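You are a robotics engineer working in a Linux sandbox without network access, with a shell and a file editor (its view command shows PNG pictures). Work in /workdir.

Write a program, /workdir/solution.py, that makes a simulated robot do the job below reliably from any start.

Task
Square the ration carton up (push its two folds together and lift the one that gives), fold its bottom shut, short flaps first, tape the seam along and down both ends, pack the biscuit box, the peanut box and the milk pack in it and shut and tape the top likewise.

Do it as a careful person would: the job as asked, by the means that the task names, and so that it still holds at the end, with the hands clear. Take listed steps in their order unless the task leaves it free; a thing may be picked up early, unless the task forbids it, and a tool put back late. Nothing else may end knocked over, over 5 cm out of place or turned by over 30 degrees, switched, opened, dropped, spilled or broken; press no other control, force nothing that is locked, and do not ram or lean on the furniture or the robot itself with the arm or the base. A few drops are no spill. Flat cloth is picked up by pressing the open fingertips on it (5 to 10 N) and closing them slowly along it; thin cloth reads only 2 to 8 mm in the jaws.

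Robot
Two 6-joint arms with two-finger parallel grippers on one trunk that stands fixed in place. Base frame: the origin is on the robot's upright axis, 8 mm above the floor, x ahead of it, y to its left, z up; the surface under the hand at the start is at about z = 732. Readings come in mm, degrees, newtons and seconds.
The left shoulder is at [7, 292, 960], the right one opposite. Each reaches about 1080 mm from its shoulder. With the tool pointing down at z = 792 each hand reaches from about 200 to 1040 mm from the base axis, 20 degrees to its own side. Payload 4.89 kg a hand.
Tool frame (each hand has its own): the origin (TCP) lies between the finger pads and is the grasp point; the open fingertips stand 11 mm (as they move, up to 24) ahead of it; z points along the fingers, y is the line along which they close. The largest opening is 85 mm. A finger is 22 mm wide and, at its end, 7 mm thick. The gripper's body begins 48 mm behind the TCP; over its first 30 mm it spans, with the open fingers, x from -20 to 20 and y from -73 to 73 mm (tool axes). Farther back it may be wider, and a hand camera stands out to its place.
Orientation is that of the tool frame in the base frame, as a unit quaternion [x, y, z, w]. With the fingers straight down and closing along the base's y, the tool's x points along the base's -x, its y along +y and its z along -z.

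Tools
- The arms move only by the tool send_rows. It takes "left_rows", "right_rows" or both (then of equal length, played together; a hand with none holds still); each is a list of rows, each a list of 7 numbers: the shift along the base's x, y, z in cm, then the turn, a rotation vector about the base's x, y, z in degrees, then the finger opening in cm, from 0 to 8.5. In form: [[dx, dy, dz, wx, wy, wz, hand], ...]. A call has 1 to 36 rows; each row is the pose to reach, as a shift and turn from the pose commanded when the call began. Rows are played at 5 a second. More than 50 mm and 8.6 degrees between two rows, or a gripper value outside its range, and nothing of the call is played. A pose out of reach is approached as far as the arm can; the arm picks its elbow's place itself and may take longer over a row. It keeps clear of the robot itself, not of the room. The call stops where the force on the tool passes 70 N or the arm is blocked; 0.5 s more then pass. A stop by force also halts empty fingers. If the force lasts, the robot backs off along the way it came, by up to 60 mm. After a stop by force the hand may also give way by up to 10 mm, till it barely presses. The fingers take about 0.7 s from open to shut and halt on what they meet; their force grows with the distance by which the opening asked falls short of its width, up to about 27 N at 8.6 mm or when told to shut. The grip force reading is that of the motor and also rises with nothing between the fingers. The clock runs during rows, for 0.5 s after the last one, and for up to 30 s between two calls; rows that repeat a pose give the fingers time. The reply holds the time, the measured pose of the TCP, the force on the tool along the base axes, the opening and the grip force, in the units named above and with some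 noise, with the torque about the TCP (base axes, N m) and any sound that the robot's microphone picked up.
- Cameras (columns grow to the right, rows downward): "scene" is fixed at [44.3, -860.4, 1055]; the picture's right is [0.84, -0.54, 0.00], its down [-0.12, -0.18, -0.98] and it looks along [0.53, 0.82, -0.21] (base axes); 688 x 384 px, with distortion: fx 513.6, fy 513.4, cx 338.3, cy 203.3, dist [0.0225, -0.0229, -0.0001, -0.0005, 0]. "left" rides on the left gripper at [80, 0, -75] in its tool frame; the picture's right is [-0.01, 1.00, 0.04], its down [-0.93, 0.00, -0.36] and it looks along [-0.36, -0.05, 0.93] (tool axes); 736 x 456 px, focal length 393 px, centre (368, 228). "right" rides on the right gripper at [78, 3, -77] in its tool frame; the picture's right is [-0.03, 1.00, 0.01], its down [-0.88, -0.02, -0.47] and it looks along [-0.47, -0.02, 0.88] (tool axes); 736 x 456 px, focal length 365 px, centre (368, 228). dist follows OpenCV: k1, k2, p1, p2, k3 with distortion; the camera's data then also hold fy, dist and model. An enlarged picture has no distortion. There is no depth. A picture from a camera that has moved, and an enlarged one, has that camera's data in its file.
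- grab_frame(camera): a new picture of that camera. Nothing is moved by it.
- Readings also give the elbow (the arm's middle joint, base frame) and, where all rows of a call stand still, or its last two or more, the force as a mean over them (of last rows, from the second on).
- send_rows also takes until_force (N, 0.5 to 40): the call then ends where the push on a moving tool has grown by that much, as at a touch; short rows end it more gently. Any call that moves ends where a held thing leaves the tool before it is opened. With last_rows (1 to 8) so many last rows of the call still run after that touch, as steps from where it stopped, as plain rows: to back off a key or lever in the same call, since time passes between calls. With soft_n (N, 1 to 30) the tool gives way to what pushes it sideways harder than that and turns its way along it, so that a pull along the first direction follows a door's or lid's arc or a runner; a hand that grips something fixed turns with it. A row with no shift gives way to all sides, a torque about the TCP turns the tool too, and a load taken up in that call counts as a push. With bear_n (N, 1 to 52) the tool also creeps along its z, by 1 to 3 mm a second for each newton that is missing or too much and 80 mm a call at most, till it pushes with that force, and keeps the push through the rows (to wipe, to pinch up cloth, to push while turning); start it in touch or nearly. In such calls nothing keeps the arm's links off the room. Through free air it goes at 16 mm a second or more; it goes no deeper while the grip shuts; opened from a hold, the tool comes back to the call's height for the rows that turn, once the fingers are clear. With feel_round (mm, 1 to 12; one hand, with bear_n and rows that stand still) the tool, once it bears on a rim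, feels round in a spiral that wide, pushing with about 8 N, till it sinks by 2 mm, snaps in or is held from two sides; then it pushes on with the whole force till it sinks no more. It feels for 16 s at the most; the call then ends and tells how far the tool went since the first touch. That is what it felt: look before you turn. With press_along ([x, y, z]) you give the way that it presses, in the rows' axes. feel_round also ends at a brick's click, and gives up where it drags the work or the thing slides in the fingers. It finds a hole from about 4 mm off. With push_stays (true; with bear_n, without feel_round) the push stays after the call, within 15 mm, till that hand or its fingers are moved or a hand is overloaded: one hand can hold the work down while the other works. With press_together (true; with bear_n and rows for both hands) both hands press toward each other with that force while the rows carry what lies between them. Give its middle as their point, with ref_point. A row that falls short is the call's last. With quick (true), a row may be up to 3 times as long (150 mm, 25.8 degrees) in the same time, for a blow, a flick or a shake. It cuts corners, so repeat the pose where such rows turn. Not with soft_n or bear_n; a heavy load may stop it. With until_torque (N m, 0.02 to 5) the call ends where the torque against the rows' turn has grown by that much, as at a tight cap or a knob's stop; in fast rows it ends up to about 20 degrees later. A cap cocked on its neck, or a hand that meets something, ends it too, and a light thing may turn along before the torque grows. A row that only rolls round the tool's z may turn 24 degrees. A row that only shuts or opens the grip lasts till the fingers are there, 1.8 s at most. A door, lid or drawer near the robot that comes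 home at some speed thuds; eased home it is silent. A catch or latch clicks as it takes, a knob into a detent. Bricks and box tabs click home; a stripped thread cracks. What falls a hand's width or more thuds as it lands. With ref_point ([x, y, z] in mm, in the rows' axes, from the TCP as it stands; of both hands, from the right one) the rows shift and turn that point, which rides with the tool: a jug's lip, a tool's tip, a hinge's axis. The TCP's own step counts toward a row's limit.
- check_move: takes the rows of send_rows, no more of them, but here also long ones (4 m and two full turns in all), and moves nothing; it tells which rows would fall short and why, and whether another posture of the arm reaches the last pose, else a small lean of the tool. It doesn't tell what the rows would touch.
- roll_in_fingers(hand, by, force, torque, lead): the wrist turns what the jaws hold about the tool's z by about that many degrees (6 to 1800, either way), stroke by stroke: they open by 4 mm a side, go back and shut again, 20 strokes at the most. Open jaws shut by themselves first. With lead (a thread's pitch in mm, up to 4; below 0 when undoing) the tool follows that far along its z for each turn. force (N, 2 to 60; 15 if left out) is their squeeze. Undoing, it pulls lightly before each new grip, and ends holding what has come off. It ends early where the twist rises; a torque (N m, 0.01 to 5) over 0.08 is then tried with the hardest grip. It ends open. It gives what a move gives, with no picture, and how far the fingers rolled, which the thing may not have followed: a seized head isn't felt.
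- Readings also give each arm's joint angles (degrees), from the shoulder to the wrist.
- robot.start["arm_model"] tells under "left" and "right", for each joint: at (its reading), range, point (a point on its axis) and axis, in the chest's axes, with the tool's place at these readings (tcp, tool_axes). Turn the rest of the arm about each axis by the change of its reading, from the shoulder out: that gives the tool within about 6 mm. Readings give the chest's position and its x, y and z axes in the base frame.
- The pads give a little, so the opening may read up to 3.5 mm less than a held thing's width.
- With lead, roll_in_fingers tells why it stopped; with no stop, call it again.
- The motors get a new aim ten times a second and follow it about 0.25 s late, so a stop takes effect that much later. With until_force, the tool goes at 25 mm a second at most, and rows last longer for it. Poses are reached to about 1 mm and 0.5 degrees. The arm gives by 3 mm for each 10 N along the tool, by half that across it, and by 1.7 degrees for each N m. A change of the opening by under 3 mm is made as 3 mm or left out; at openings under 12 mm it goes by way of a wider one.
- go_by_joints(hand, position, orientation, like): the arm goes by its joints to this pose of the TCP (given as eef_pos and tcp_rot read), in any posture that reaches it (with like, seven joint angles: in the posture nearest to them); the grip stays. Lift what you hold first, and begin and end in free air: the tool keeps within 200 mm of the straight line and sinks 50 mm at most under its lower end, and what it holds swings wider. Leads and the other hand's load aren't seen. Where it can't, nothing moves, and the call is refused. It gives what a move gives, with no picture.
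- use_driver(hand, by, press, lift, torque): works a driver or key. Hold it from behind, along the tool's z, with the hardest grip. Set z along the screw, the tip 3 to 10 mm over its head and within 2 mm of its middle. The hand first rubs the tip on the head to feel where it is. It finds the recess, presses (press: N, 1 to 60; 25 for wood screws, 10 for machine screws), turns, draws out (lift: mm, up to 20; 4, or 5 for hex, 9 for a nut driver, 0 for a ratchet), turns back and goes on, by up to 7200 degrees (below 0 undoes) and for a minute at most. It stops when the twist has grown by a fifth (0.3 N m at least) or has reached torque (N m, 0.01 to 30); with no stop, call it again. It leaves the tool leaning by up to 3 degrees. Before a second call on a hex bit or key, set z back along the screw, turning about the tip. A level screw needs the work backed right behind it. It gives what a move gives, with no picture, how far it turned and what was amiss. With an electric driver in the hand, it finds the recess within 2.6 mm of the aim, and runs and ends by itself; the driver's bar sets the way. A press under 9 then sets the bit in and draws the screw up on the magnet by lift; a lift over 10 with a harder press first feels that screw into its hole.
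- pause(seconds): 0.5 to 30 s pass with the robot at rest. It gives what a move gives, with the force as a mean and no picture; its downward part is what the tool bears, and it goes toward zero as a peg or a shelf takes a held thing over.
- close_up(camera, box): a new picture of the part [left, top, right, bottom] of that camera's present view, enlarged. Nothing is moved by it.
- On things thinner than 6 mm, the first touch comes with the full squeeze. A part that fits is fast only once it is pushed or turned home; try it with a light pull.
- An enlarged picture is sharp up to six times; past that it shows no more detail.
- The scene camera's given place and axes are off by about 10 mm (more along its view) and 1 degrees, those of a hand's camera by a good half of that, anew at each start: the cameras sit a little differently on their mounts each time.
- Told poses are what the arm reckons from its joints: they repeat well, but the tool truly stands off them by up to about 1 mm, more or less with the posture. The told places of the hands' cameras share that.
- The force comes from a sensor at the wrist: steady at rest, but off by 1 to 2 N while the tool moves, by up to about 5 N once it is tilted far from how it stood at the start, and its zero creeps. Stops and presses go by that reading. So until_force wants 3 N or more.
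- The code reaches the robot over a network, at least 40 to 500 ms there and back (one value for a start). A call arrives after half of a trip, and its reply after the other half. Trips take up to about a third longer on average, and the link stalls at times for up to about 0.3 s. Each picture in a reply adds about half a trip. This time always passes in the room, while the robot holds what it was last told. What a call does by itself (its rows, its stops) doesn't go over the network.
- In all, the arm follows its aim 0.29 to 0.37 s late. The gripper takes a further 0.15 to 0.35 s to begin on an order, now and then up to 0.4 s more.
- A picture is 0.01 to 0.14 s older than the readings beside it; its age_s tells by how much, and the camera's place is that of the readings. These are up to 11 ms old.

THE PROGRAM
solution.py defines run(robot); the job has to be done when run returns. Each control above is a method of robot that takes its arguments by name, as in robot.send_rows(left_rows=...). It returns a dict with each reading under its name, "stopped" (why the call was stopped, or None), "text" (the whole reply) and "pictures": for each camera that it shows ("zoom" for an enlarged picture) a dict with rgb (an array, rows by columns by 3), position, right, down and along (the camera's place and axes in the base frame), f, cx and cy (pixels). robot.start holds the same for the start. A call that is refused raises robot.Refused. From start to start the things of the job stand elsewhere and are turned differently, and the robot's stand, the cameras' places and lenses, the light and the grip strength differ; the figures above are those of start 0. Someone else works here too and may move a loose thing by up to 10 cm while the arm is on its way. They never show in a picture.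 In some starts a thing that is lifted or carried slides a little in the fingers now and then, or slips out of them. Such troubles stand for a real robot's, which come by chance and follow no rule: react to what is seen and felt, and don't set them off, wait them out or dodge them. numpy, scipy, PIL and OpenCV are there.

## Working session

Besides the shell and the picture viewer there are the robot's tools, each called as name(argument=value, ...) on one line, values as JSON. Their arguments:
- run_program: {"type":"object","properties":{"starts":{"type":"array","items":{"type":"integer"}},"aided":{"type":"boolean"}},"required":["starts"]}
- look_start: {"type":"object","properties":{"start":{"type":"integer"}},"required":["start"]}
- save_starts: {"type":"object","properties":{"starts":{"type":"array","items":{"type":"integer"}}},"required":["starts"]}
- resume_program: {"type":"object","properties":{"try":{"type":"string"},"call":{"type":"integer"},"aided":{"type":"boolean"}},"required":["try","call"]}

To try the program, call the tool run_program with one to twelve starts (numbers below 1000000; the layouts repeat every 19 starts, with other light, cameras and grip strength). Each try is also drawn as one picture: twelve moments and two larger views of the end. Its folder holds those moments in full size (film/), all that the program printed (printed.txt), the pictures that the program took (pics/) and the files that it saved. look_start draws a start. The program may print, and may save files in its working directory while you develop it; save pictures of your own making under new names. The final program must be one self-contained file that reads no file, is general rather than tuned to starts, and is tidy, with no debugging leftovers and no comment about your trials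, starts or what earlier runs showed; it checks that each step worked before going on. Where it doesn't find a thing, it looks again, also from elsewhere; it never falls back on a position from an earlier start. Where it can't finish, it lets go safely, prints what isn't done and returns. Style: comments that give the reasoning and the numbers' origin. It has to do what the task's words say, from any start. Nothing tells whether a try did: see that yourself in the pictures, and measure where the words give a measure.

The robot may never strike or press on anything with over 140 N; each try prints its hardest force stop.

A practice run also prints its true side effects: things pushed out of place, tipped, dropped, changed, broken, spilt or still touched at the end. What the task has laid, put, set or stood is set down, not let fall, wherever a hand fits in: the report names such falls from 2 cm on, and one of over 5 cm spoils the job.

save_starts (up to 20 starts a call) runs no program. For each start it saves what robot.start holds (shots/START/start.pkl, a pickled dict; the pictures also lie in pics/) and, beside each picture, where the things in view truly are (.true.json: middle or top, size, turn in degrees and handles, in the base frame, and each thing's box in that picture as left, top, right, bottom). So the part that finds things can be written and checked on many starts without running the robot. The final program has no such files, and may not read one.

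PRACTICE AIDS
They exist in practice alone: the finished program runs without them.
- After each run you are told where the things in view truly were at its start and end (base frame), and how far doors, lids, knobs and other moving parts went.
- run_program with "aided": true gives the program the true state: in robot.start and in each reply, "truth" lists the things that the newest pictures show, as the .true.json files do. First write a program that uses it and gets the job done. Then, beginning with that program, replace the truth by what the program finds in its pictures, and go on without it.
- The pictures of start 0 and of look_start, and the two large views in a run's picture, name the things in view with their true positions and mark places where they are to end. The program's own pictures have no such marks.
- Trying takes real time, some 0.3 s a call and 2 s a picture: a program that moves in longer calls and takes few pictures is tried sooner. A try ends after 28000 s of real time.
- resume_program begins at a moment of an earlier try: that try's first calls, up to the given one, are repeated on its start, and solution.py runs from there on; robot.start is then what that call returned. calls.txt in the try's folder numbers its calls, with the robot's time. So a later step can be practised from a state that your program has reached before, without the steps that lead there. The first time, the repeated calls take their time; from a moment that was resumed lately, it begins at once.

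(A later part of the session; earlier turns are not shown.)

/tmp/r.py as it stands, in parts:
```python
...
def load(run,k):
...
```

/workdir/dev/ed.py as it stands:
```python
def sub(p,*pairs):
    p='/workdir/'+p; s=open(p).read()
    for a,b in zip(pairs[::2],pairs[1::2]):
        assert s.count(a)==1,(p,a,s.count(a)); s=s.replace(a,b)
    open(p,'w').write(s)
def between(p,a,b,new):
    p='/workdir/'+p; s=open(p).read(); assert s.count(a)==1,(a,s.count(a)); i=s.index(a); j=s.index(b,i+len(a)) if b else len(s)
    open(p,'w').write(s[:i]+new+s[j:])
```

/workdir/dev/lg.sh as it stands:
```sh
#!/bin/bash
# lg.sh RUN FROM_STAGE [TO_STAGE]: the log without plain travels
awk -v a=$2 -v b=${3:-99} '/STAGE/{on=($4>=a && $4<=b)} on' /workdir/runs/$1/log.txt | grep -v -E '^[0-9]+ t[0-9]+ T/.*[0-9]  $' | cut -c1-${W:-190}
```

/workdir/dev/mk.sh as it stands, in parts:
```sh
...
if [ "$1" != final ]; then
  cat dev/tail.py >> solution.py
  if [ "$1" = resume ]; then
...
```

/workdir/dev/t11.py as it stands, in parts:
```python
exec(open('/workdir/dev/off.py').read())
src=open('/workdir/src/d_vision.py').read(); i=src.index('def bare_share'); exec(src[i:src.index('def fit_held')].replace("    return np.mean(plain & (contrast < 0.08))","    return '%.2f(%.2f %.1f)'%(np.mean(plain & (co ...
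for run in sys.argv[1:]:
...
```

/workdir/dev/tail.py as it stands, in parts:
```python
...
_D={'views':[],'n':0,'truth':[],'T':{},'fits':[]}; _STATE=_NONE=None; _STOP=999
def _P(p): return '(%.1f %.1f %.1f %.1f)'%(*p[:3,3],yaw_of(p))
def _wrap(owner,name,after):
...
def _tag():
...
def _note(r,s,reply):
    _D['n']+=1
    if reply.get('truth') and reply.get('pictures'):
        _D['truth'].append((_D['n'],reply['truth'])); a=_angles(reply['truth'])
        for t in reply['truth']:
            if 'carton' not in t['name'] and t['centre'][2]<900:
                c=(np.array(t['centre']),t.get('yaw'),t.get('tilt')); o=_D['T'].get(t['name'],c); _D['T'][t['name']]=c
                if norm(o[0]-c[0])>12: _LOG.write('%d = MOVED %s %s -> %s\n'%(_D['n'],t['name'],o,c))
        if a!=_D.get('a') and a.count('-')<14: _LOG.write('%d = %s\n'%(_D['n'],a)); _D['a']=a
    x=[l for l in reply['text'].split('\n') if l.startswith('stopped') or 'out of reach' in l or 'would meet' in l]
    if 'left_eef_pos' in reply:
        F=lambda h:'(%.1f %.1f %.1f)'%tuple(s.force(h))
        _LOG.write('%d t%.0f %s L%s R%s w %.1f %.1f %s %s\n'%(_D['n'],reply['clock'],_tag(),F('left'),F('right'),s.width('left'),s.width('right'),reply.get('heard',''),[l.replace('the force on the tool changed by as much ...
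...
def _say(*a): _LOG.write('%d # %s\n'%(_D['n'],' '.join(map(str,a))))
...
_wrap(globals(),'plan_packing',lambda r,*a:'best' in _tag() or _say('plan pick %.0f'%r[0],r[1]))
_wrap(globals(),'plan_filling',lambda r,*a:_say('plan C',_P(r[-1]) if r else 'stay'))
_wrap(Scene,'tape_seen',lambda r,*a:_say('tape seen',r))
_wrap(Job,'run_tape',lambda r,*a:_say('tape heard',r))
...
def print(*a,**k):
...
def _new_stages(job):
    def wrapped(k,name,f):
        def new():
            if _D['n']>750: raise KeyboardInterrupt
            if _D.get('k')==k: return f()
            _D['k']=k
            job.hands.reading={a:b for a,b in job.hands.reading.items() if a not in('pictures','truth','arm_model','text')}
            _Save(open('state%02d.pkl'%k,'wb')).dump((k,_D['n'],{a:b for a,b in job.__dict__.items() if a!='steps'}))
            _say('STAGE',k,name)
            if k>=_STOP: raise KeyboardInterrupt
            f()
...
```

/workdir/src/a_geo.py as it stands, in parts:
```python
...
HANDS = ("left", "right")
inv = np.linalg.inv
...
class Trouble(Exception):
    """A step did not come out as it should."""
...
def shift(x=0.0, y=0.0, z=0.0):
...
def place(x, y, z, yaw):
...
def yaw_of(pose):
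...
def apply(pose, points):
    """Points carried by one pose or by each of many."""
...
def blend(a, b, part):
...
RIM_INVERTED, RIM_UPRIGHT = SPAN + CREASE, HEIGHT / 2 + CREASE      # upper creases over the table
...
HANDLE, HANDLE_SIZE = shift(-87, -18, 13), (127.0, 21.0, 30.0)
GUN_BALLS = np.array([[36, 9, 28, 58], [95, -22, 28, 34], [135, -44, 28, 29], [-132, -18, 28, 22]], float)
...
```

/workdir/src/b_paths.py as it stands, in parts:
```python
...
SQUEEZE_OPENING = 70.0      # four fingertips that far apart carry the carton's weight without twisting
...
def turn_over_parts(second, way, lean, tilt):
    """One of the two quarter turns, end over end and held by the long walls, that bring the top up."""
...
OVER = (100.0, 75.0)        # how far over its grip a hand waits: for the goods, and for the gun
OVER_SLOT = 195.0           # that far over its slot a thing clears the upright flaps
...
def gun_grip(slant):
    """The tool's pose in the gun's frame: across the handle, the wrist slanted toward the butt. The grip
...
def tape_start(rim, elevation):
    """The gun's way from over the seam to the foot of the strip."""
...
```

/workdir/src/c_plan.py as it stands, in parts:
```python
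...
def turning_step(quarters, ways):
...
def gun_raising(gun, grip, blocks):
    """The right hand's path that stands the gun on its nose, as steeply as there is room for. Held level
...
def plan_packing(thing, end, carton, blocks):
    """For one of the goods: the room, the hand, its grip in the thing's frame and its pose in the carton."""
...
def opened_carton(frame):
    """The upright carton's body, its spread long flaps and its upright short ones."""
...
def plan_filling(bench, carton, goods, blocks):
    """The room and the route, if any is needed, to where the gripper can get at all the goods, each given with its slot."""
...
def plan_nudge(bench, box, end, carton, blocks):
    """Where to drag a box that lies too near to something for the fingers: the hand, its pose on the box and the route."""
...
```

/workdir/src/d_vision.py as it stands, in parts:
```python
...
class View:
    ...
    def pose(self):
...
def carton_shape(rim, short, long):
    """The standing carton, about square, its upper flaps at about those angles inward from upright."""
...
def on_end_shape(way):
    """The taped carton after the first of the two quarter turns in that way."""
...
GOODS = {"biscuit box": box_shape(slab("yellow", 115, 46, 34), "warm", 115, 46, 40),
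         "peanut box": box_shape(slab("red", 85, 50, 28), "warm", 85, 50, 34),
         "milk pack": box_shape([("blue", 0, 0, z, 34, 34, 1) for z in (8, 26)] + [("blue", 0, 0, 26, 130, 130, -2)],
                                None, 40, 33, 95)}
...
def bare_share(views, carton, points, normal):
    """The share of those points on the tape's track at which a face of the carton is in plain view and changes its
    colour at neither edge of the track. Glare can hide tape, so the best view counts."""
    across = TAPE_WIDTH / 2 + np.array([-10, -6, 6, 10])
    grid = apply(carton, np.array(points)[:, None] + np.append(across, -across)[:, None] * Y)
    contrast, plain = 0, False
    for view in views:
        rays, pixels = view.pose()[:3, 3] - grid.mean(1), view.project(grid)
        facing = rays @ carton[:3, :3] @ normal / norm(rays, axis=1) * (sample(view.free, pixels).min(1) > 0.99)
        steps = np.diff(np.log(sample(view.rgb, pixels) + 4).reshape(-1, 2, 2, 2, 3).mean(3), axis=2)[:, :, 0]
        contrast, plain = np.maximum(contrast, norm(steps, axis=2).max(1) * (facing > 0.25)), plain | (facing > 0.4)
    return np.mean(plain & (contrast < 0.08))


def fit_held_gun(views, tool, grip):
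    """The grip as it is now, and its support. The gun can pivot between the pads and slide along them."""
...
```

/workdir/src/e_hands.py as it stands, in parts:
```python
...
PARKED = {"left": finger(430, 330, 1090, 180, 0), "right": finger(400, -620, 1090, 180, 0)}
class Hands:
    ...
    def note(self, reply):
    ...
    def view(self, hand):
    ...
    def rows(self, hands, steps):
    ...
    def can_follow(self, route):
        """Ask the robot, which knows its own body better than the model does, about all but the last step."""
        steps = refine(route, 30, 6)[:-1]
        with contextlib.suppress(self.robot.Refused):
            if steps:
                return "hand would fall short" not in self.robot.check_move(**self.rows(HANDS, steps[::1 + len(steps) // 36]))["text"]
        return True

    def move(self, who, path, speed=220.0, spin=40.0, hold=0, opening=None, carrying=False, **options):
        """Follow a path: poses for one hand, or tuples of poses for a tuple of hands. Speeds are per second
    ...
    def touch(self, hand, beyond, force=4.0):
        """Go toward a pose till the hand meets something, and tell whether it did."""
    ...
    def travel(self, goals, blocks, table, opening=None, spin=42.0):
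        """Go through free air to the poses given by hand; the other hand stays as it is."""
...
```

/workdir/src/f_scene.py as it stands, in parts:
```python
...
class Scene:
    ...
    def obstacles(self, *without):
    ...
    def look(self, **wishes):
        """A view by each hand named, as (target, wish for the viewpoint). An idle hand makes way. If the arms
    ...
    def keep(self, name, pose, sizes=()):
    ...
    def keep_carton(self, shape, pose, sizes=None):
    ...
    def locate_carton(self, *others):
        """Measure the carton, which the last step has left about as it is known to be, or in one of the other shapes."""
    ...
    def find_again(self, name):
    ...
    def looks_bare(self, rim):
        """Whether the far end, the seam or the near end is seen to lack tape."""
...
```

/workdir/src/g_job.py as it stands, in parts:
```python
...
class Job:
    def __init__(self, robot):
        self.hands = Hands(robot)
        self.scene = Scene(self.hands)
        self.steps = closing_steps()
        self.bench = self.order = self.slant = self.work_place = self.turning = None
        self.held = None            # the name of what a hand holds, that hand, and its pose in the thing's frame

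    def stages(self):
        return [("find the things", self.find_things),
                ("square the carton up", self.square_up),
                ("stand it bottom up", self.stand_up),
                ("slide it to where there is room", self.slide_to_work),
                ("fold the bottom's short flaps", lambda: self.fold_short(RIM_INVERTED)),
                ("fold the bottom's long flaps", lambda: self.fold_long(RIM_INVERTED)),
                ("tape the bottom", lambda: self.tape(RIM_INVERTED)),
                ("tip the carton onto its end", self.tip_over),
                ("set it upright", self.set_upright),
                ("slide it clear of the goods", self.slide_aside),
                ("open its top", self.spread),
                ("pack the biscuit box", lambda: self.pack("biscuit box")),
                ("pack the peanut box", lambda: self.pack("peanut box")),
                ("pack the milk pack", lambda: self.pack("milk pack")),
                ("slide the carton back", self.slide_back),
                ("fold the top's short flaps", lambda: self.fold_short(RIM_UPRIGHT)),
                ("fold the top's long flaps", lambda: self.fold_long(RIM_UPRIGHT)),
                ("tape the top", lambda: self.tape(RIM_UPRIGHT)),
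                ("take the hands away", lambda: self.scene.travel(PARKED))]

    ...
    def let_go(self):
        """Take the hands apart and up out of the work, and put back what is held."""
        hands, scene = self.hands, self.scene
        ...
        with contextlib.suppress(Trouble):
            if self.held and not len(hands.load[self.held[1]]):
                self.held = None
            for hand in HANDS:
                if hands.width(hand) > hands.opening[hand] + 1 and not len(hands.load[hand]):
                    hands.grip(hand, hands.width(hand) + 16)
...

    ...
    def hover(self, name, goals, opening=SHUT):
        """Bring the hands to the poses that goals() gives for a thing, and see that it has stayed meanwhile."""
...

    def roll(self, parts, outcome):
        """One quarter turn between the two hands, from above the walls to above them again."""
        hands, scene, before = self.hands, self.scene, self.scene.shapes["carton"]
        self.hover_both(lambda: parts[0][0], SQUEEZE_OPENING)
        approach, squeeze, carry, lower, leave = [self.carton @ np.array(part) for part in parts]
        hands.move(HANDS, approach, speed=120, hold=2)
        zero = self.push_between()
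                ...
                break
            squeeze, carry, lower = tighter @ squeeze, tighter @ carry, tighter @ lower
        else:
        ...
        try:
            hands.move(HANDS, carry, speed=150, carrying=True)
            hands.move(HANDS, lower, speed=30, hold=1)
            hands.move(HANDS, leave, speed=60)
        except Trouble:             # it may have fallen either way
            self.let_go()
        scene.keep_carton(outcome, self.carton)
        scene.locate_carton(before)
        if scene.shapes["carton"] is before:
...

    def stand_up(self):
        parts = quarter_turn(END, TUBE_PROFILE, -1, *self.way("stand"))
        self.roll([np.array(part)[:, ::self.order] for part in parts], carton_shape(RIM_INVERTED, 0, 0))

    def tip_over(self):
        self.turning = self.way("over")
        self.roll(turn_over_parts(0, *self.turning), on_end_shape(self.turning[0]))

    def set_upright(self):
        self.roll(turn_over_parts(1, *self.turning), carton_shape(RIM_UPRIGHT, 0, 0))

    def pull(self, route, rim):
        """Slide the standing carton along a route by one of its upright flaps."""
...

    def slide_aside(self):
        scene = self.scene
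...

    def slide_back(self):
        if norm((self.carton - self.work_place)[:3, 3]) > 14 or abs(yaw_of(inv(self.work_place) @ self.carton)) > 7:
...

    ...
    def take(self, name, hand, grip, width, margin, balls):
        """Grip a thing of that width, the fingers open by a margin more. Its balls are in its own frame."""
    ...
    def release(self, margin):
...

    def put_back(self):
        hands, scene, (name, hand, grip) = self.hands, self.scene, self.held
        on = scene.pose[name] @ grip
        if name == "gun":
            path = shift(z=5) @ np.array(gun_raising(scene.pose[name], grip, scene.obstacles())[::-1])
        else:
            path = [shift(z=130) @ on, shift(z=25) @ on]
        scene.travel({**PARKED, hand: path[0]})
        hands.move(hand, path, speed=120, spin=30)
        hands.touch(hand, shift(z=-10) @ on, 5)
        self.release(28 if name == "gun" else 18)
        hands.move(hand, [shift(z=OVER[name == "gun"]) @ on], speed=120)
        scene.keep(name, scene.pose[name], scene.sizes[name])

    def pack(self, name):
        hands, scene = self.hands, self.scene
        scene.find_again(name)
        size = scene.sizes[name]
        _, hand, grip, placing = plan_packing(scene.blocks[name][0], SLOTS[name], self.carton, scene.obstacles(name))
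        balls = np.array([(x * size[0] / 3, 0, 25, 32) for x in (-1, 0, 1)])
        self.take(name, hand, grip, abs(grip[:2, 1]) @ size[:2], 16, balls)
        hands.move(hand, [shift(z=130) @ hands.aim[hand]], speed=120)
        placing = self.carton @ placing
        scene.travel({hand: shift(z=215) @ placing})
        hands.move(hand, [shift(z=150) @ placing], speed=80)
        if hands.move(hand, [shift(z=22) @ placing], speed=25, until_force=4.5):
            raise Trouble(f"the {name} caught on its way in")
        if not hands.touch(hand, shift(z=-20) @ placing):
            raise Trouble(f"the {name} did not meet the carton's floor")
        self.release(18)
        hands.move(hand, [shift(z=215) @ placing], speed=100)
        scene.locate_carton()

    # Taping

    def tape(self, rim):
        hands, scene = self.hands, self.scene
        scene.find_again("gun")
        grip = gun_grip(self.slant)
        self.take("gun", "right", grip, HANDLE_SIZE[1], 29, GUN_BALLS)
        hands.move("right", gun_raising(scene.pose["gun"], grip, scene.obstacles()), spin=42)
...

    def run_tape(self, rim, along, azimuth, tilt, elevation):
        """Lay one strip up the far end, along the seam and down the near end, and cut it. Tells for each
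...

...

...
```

```bash
cd /workdir && cat > /tmp/e3.py <<'E'
exec(open('/workdir/dev/ed.py').read())
sub('src/d_vision.py',"    return np.mean(plain & (contrast < 0.08))","    return np.mean(plain & (contrast < 0.13))       # bare card gives up to 0.1, tape from 0.25 on")
sub('src/g_job.py',
'''        self.held = None            # the name of what a hand holds, that hand, and its pose in the thing's frame
''','''        self.held = None            # the name of what a hand holds, that hand, and its pose in the thing's frame
        self.gun_place = None       # where the gun belongs
        self.slots = {}             # where each of the goods that are not packed yet is to go
        self.strips = {RIM_INVERTED: 0, RIM_UPRIGHT: 0}
''',
'''lambda: self.pack("biscuit box")),''','''lambda: self.pack("biscuit box")),''',
'''("slide it clear of the goods", self.slide_aside),''','''("slide it clear of the goods", self.assign_slots),''',
'''            if self.held and not len(hands.load[self.held[1]]):
                self.held = None
''','''            if self.held and not len(hands.load[self.held[1]]):
                (name, hand, _), self.held = self.held, None
                scene.keep(name, place(*hands.aim[hand][:2, 3], scene.table, 0), scene.sizes[name])
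''',
'''    def roll(self, parts, outcome):
        """One quarter turn between the two hands, from above the walls to above them again."""''',
'''    def roll(self, parts, outcome, goal):
        """One quarter turn between the two hands, from above the walls to above them again at the goal."""''',
'''        approach, squeeze, carry, lower, leave = [self.carton @ np.array(part) for part in parts]
''','''        way = np.array([blend(self.carton, goal, min(k / 9, 1)) for k in range(len(parts[2]))])[:, None]
        approach, squeeze, carry, leave = [frame @ np.array(part) for frame, part in zip((self.carton, self.carton, way, goal), parts)]
''',
"            squeeze, carry, lower = tighter @ squeeze, tighter @ carry, tighter @ lower","            squeeze, carry = tighter @ squeeze, tighter @ carry",
'''            hands.move(HANDS, carry, speed=150, carrying=True)
            hands.move(HANDS, lower, speed=30, hold=1)
''','''            # Fingers that the load has pried apart count as losing their hold when they spring back, unless they are opening.
            hands.move(HANDS, carry, speed=150, hold=2, opening=SQUEEZE_OPENING + 4, carrying=True)
''',
"        scene.keep_carton(outcome, self.carton)\n","        scene.keep_carton(outcome, goal)\n",
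"carton_shape(RIM_INVERTED, 0, 0))\n","carton_shape(RIM_INVERTED, 0, 0), self.carton)\n",
"on_end_shape(self.turning[0]))","on_end_shape(self.turning[0]), self.work_place)",
'''        self.roll(turn_over_parts(1, *self.turning), carton_shape(RIM_UPRIGHT, 0, 0))
''','''        self.steps["upright"] = turning_step([1], self.turning[:1])
        self.roll(turn_over_parts(1, *self.way("upright")), carton_shape(RIM_UPRIGHT, 0, 0), self.work_place)
''')
between('src/g_job.py','    def slide_aside(self):','    def slide_back(self):','''    def filling_route(self, slots):
        goods = [(self.scene.blocks[name][0], end) for name, end in slots.items()]
        return plan_filling(self.bench, self.carton, goods, self.scene.obstacles("carton"))

    def assign_slots(self):
        """A box goes to each end, and the tall pack last between them."""
        choices = [dict(zip(GOODS, (end, -end, 0))) for end in (1, -1)]
        (_, route), self.slots = max(((self.filling_route(slots), slots) for slots in choices),
                                     key=lambda plan: plan[0][0] - 12 * bool(plan[0][1]))
        self.pull(route, RIM_UPRIGHT)

''')
between('src/g_job.py','    def put_back(self):','    def run_tape(','''    def put_back(self):
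        hands, scene, (name, hand, grip) = self.hands, self.scene, self.held
        home = self.gun_place if name == "gun" else scene.pose[name]
        on = home @ grip
        if name == "gun":
            path = shift(z=5) @ np.array(gun_raising(home, grip, scene.obstacles())[::-1])
        else:
            path = [shift(z=130) @ on, shift(z=40) @ on]
        scene.travel({**PARKED, hand: path[0]})
        hands.move(hand, path, speed=120, spin=30)
        hands.touch(hand, shift(z=-10) @ on, 5)
        self.release(28 if name == "gun" else 18)
        scene.keep(name, home.copy(), scene.sizes[name])
        hands.move(hand, [shift(z=OVER[name == "gun"]) @ on], speed=120)

    def nudge(self, name):
        """Drag a box into the open under a fingertip; the pad holds it better than the table does."""
        hands, scene = self.hands, self.scene
        hand, on, route = plan_nudge(self.bench, scene.blocks[name][0], self.slots[name], self.carton, self.around(name))
        self.hover(name, lambda: {**PARKED, hand: shift(z=OVER[0]) @ route[0] @ on})
        hands.move(hand, [shift(z=15) @ route[0] @ on], speed=80)
        if not hands.touch(hand, shift(z=-8) @ route[0] @ on):
            raise Trouble(f"the {name} was not felt")
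        on = inv(route[0]) @ shift(z=-1) @ hands.aim[hand]
        hands.move(hand, [pose @ on for pose in route] + [shift(z=OVER[0]) @ route[-1] @ on], speed=50)
        scene.keep(name, route[-1], scene.sizes[name])

    def around(self, name):
        return self.scene.obstacles(name, "carton") + opened_carton(self.carton)

    def pack(self, name):
        def plan():
            scene.find_again(name)
            return plan_packing(scene.blocks[name][0], self.slots[name], self.carton, self.around(name))

        # It may have come to lie under a flap or against a neighbour.
        hands, scene = self.hands, self.scene
        room, hand, grip, placing = plan()
        if room < -4:
            self.pull(self.filling_route(self.slots)[1], RIM_UPRIGHT)
            room, hand, grip, placing = plan()
        if room < -4 and scene.sizes[name][2] < 60:
            self.nudge(name)
            room, hand, grip, placing = plan()

        size, placing = scene.sizes[name], self.carton @ placing
        balls = np.array([(x * size[0] / 3, 0, 25, 32) for x in (-1, 0, 1)])
        self.take(name, hand, grip, abs(grip[:2, 1]) @ size[:2], 16, balls)
        hands.move(hand, [shift(z=130) @ hands.aim[hand]], speed=120)
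        scene.travel({hand: shift(z=OVER_SLOT) @ placing})
        hands.view(hand)
        hands.move(hand, [shift(z=150) @ placing], speed=80)
        if hands.move(hand, [shift(z=32) @ placing], speed=25, until_force=4.5):
            raise Trouble(f"the {name} caught on its way in")
        if not hands.touch(hand, shift(z=-20) @ placing):
            raise Trouble(f"the {name} did not meet the carton's floor")
        self.release(18)
        del self.slots[name]
        with contextlib.suppress(OutOfReach):
            hands.move(hand, [shift(z=OVER_SLOT) @ placing], speed=100)

    # Taping

    def tape(self, rim):
        """A strip that was heard to unwind all along counts unless bare card is seen; a second one always does."""
        if not self.strips[rim]:
            self.lay_strip(rim)
        if self.strips[rim] < 2 and self.scene.looks_bare(rim):
            self.lay_strip(rim)

    def take_gun(self):
        scene = self.scene
        scene.find_again("gun")
        grip = gun_grip(self.slant)
        self.take("gun", "right", grip, HANDLE_SIZE[1], 29, GUN_BALLS)
        if self.gun_place is None:
            self.gun_place = scene.pose["gun"]
        self.hands.move("right", gun_raising(scene.pose["gun"], grip, scene.obstacles()), spin=42)
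        return grip

    def lay_strip(self, rim):
        hands, scene, grip = self.hands, self.scene, self.take_gun()

        # The roller has to run within 10 mm of the seam, so the other camera sees how the gun sits now.
        way, yaw = self.way("tape start"), yaw_of(self.carton)
        scene.travel({**PARKED, "right": shift(z=30) @ self.carton @ tape_start(rim, way[-1])[0] @ grip})
        roll = apply(hands.pose("right") @ inv(grip), [(40, -20, 28)])[0]
        views = [scene.look(left=(roll, (yaw + side, 65, 290, yaw + side)))[0] for side in (-45, -5)]
        self.held = ("gun", "right", fit_held_gun(views, hands.pose("right"), grip)[0])

        unwound = all(self.run_tape(rim, *way))
        self.strips[rim] += unwound
        self.put_back()
        scene.locate_carton()
        if not unwound:
            raise Trouble("the tape did not unwind all along")

''')
E
python3 /tmp/e3.py; W=170 dev/lg.sh 036_start9 6 | awk '$1>=215 && $1<=262' | grep -v " = W" | head -50; ls runs/036_start9 runs/036_start9/film
```

```text
216 # spot find/locate/search (814.3 -338.8 737.0 -54.0) 0.40
216 # fit locate/search/find_again (815.1 -325.4 737.0 -47.0) [] 0.20 from 
222 # spot find/locate/search (736.3 -290.8 737.0 138.0) 0.41
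222 # fit locate/search/find_again (722.7 -297.0 737.0 142.5) [] 0.04 from 
222 # spot find/locate/search (808.3 -338.8 737.0 -54.0) 0.40
222 # fit locate/search/find_again (814.9 -325.7 737.0 -46.2) [] 0.20 from 
224 # spot search/find_again/tape (736.3 -308.8 737.0 150.0) 0.46
230 # spot find/locate/search (808.3 -338.8 737.0 -54.0) 0.41
230 # fit locate/search/find_again (814.7 -326.1 737.0 -46.0) [] 0.22 from 
236 # spot find/locate/search (814.3 -338.8 737.0 -54.0) 0.38
236 # fit locate/search/find_again (815.9 -324.9 737.0 -46.3) [] 0.21 from 
236 # spot find/locate/search (814.3 -338.8 737.0 -54.0) 0.39
236 # fit locate/search/find_again (814.7 -325.2 737.0 -46.7) [] 0.20 from 
238 # spot search/find_again/tape (688.3 -314.8 737.0 120.0) 0.35
244 # spot find/locate/search (778.3 -302.8 737.0 126.0) 0.45
244 # fit locate/search/find_again (776.1 -315.2 737.0 133.9) [] 0.08 from 
250 # spot find/locate/search (682.3 -266.8 737.0 162.0) 0.43
250 # fit locate/search/find_again (686.6 -260.9 737.0 155.1) [] 0.05 from 
250 # spot find/locate/search (814.3 -338.8 737.0 -54.0) 0.43
250 # fit locate/search/find_again (815.2 -325.1 737.0 -47.3) [] 0.20 from 
252 # spot search/find_again/tape (796.3 -380.8 737.0 -10.0) 0.31
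258 # spot find/locate/search (814.3 -338.8 737.0 -54.0) 0.43
258 # fit locate/search/find_again (815.2 -325.3 737.0 -47.9) [] 0.20 from 
runs/036_start9:
calls.txt
film
film.png
log.txt
pics
printed.txt
solution.py
state00.pkl
state01.pkl
state02.pkl
state03.pkl
state04.pkl
state05.pkl
state06.pkl
views.pkl

runs/036_start9/film:
00_0s.png
01_48s.png
02_74s.png
03_112s.png
04_186s.png
05_241s.png
06_336s.png
07_423s.png
08_594s.png
09_820s.png
10_912s.png
11_1052s.png
```

```bash
cd /workdir && cat > /tmp/e4.py <<'E'
exec(open('/workdir/dev/ed.py').read())
sub('src/e_hands.py',
'''                return "hand would fall short" not in self.robot.check_move(**self.rows(HANDS, steps[::1 + len(steps) // 36]))["text"]''',
'''                reply = self.note(self.robot.check_move(**self.rows(HANDS, steps[::1 + len(steps) // 36])))
                return "hand would fall short" not in reply["text"]''')
sub('src/g_job.py',
'''        # It may have come to lie under a flap or against a neighbour.
        hands, scene = self.hands, self.scene
''','''        hands, scene = self.hands, self.scene
        if name not in self.slots:
            return
        # It may have come to lie under a flap or against a neighbour.
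''',
'''        with contextlib.suppress(OutOfReach):
            hands.move(hand, [shift(z=OVER_SLOT) @ placing], speed=100)
''','''        hands.move(hand, [shift(z=OVER_SLOT) @ placing], speed=100)
        scene.locate_carton()
''')
sub('dev/tail.py',"_wrap(Scene,'tape_seen',lambda r,*a:_say('tape seen',r))","_wrap(Scene,'looks_bare',lambda r,*a:_say('tape bare',r))",
"_say('plan C',_P(r[-1]) if r else 'stay')","_say('plan C %.0f'%r[0],_P(r[1][-1]) if r[1] else 'stay')",
"    if 'left_eef_pos' in reply:\n","    if 'left_eef_pos' not in reply and not reply.get('pictures') and ('hand would' in reply['text'] or _D['n']<8): _say('CHECK',_tag(),reply['text'][:150].replace('\\n',' | '))\n    if 'left_eef_pos' in reply:\n",
"_D['n']>750","_D['n']>950")
E
python3 /tmp/e4.py; dev/mk.sh; cat > dev/sum.sh <<'E'
#!/bin/bash
# sum.sh RUNPREFIX: troubles, moves, check refusals per try
for d in /workdir/runs/$1*; do echo "== $(basename $d) $(grep STAGE $d/log.txt | tail -1) $(grep -E ' t[0-9]+ ' $d/log.txt | tail -1 | cut -d' ' -f2) checks $(grep -c 'CHECK.*would' $d/log.txt)"; grep -E "PRINT [LN]|would meet|out of reach|bare True|False.*\]$|thud|left the tool" $d/log.txt | grep -v "CHECK\|run_tape.*left hand.*left the tool" | cut -c1-${W:-150} | head -${H:-8}; grep -A12 Traceback $d/printed.txt | tail -4; done
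E
chmod +x dev/sum.sh
cat > /tmp/t.py <<'E'
__name__='x'
exec(open('/workdir/dev/tplan.py').read())
bench,flat,gun,leaf,goods=scene(0); A,B,sl,wa,w,C,wc=pickle.load(open('/workdir/dev/B0.pkl','rb'))
b=goods['biscuit box']; p=goods['peanut box']; b.pose=p.pose@shift(0,-53)
bl=[p,goods['milk pack']]+opened_carton(C)
print(plan_packing(b,1,C,bl)[0]); t=time.time(); h,on,route=plan_nudge(bench,b,1,C,bl); print(h,[np.round(r[:3,3]) for r in route],time.time()-t)
E
python3 /tmp/t.py
```

```text
-11.499999999999986
left [array([464.,  62., 731.]), array([425.,  30., 731.]), array([347.,  37., 731.])] 0.23682212829589844
```

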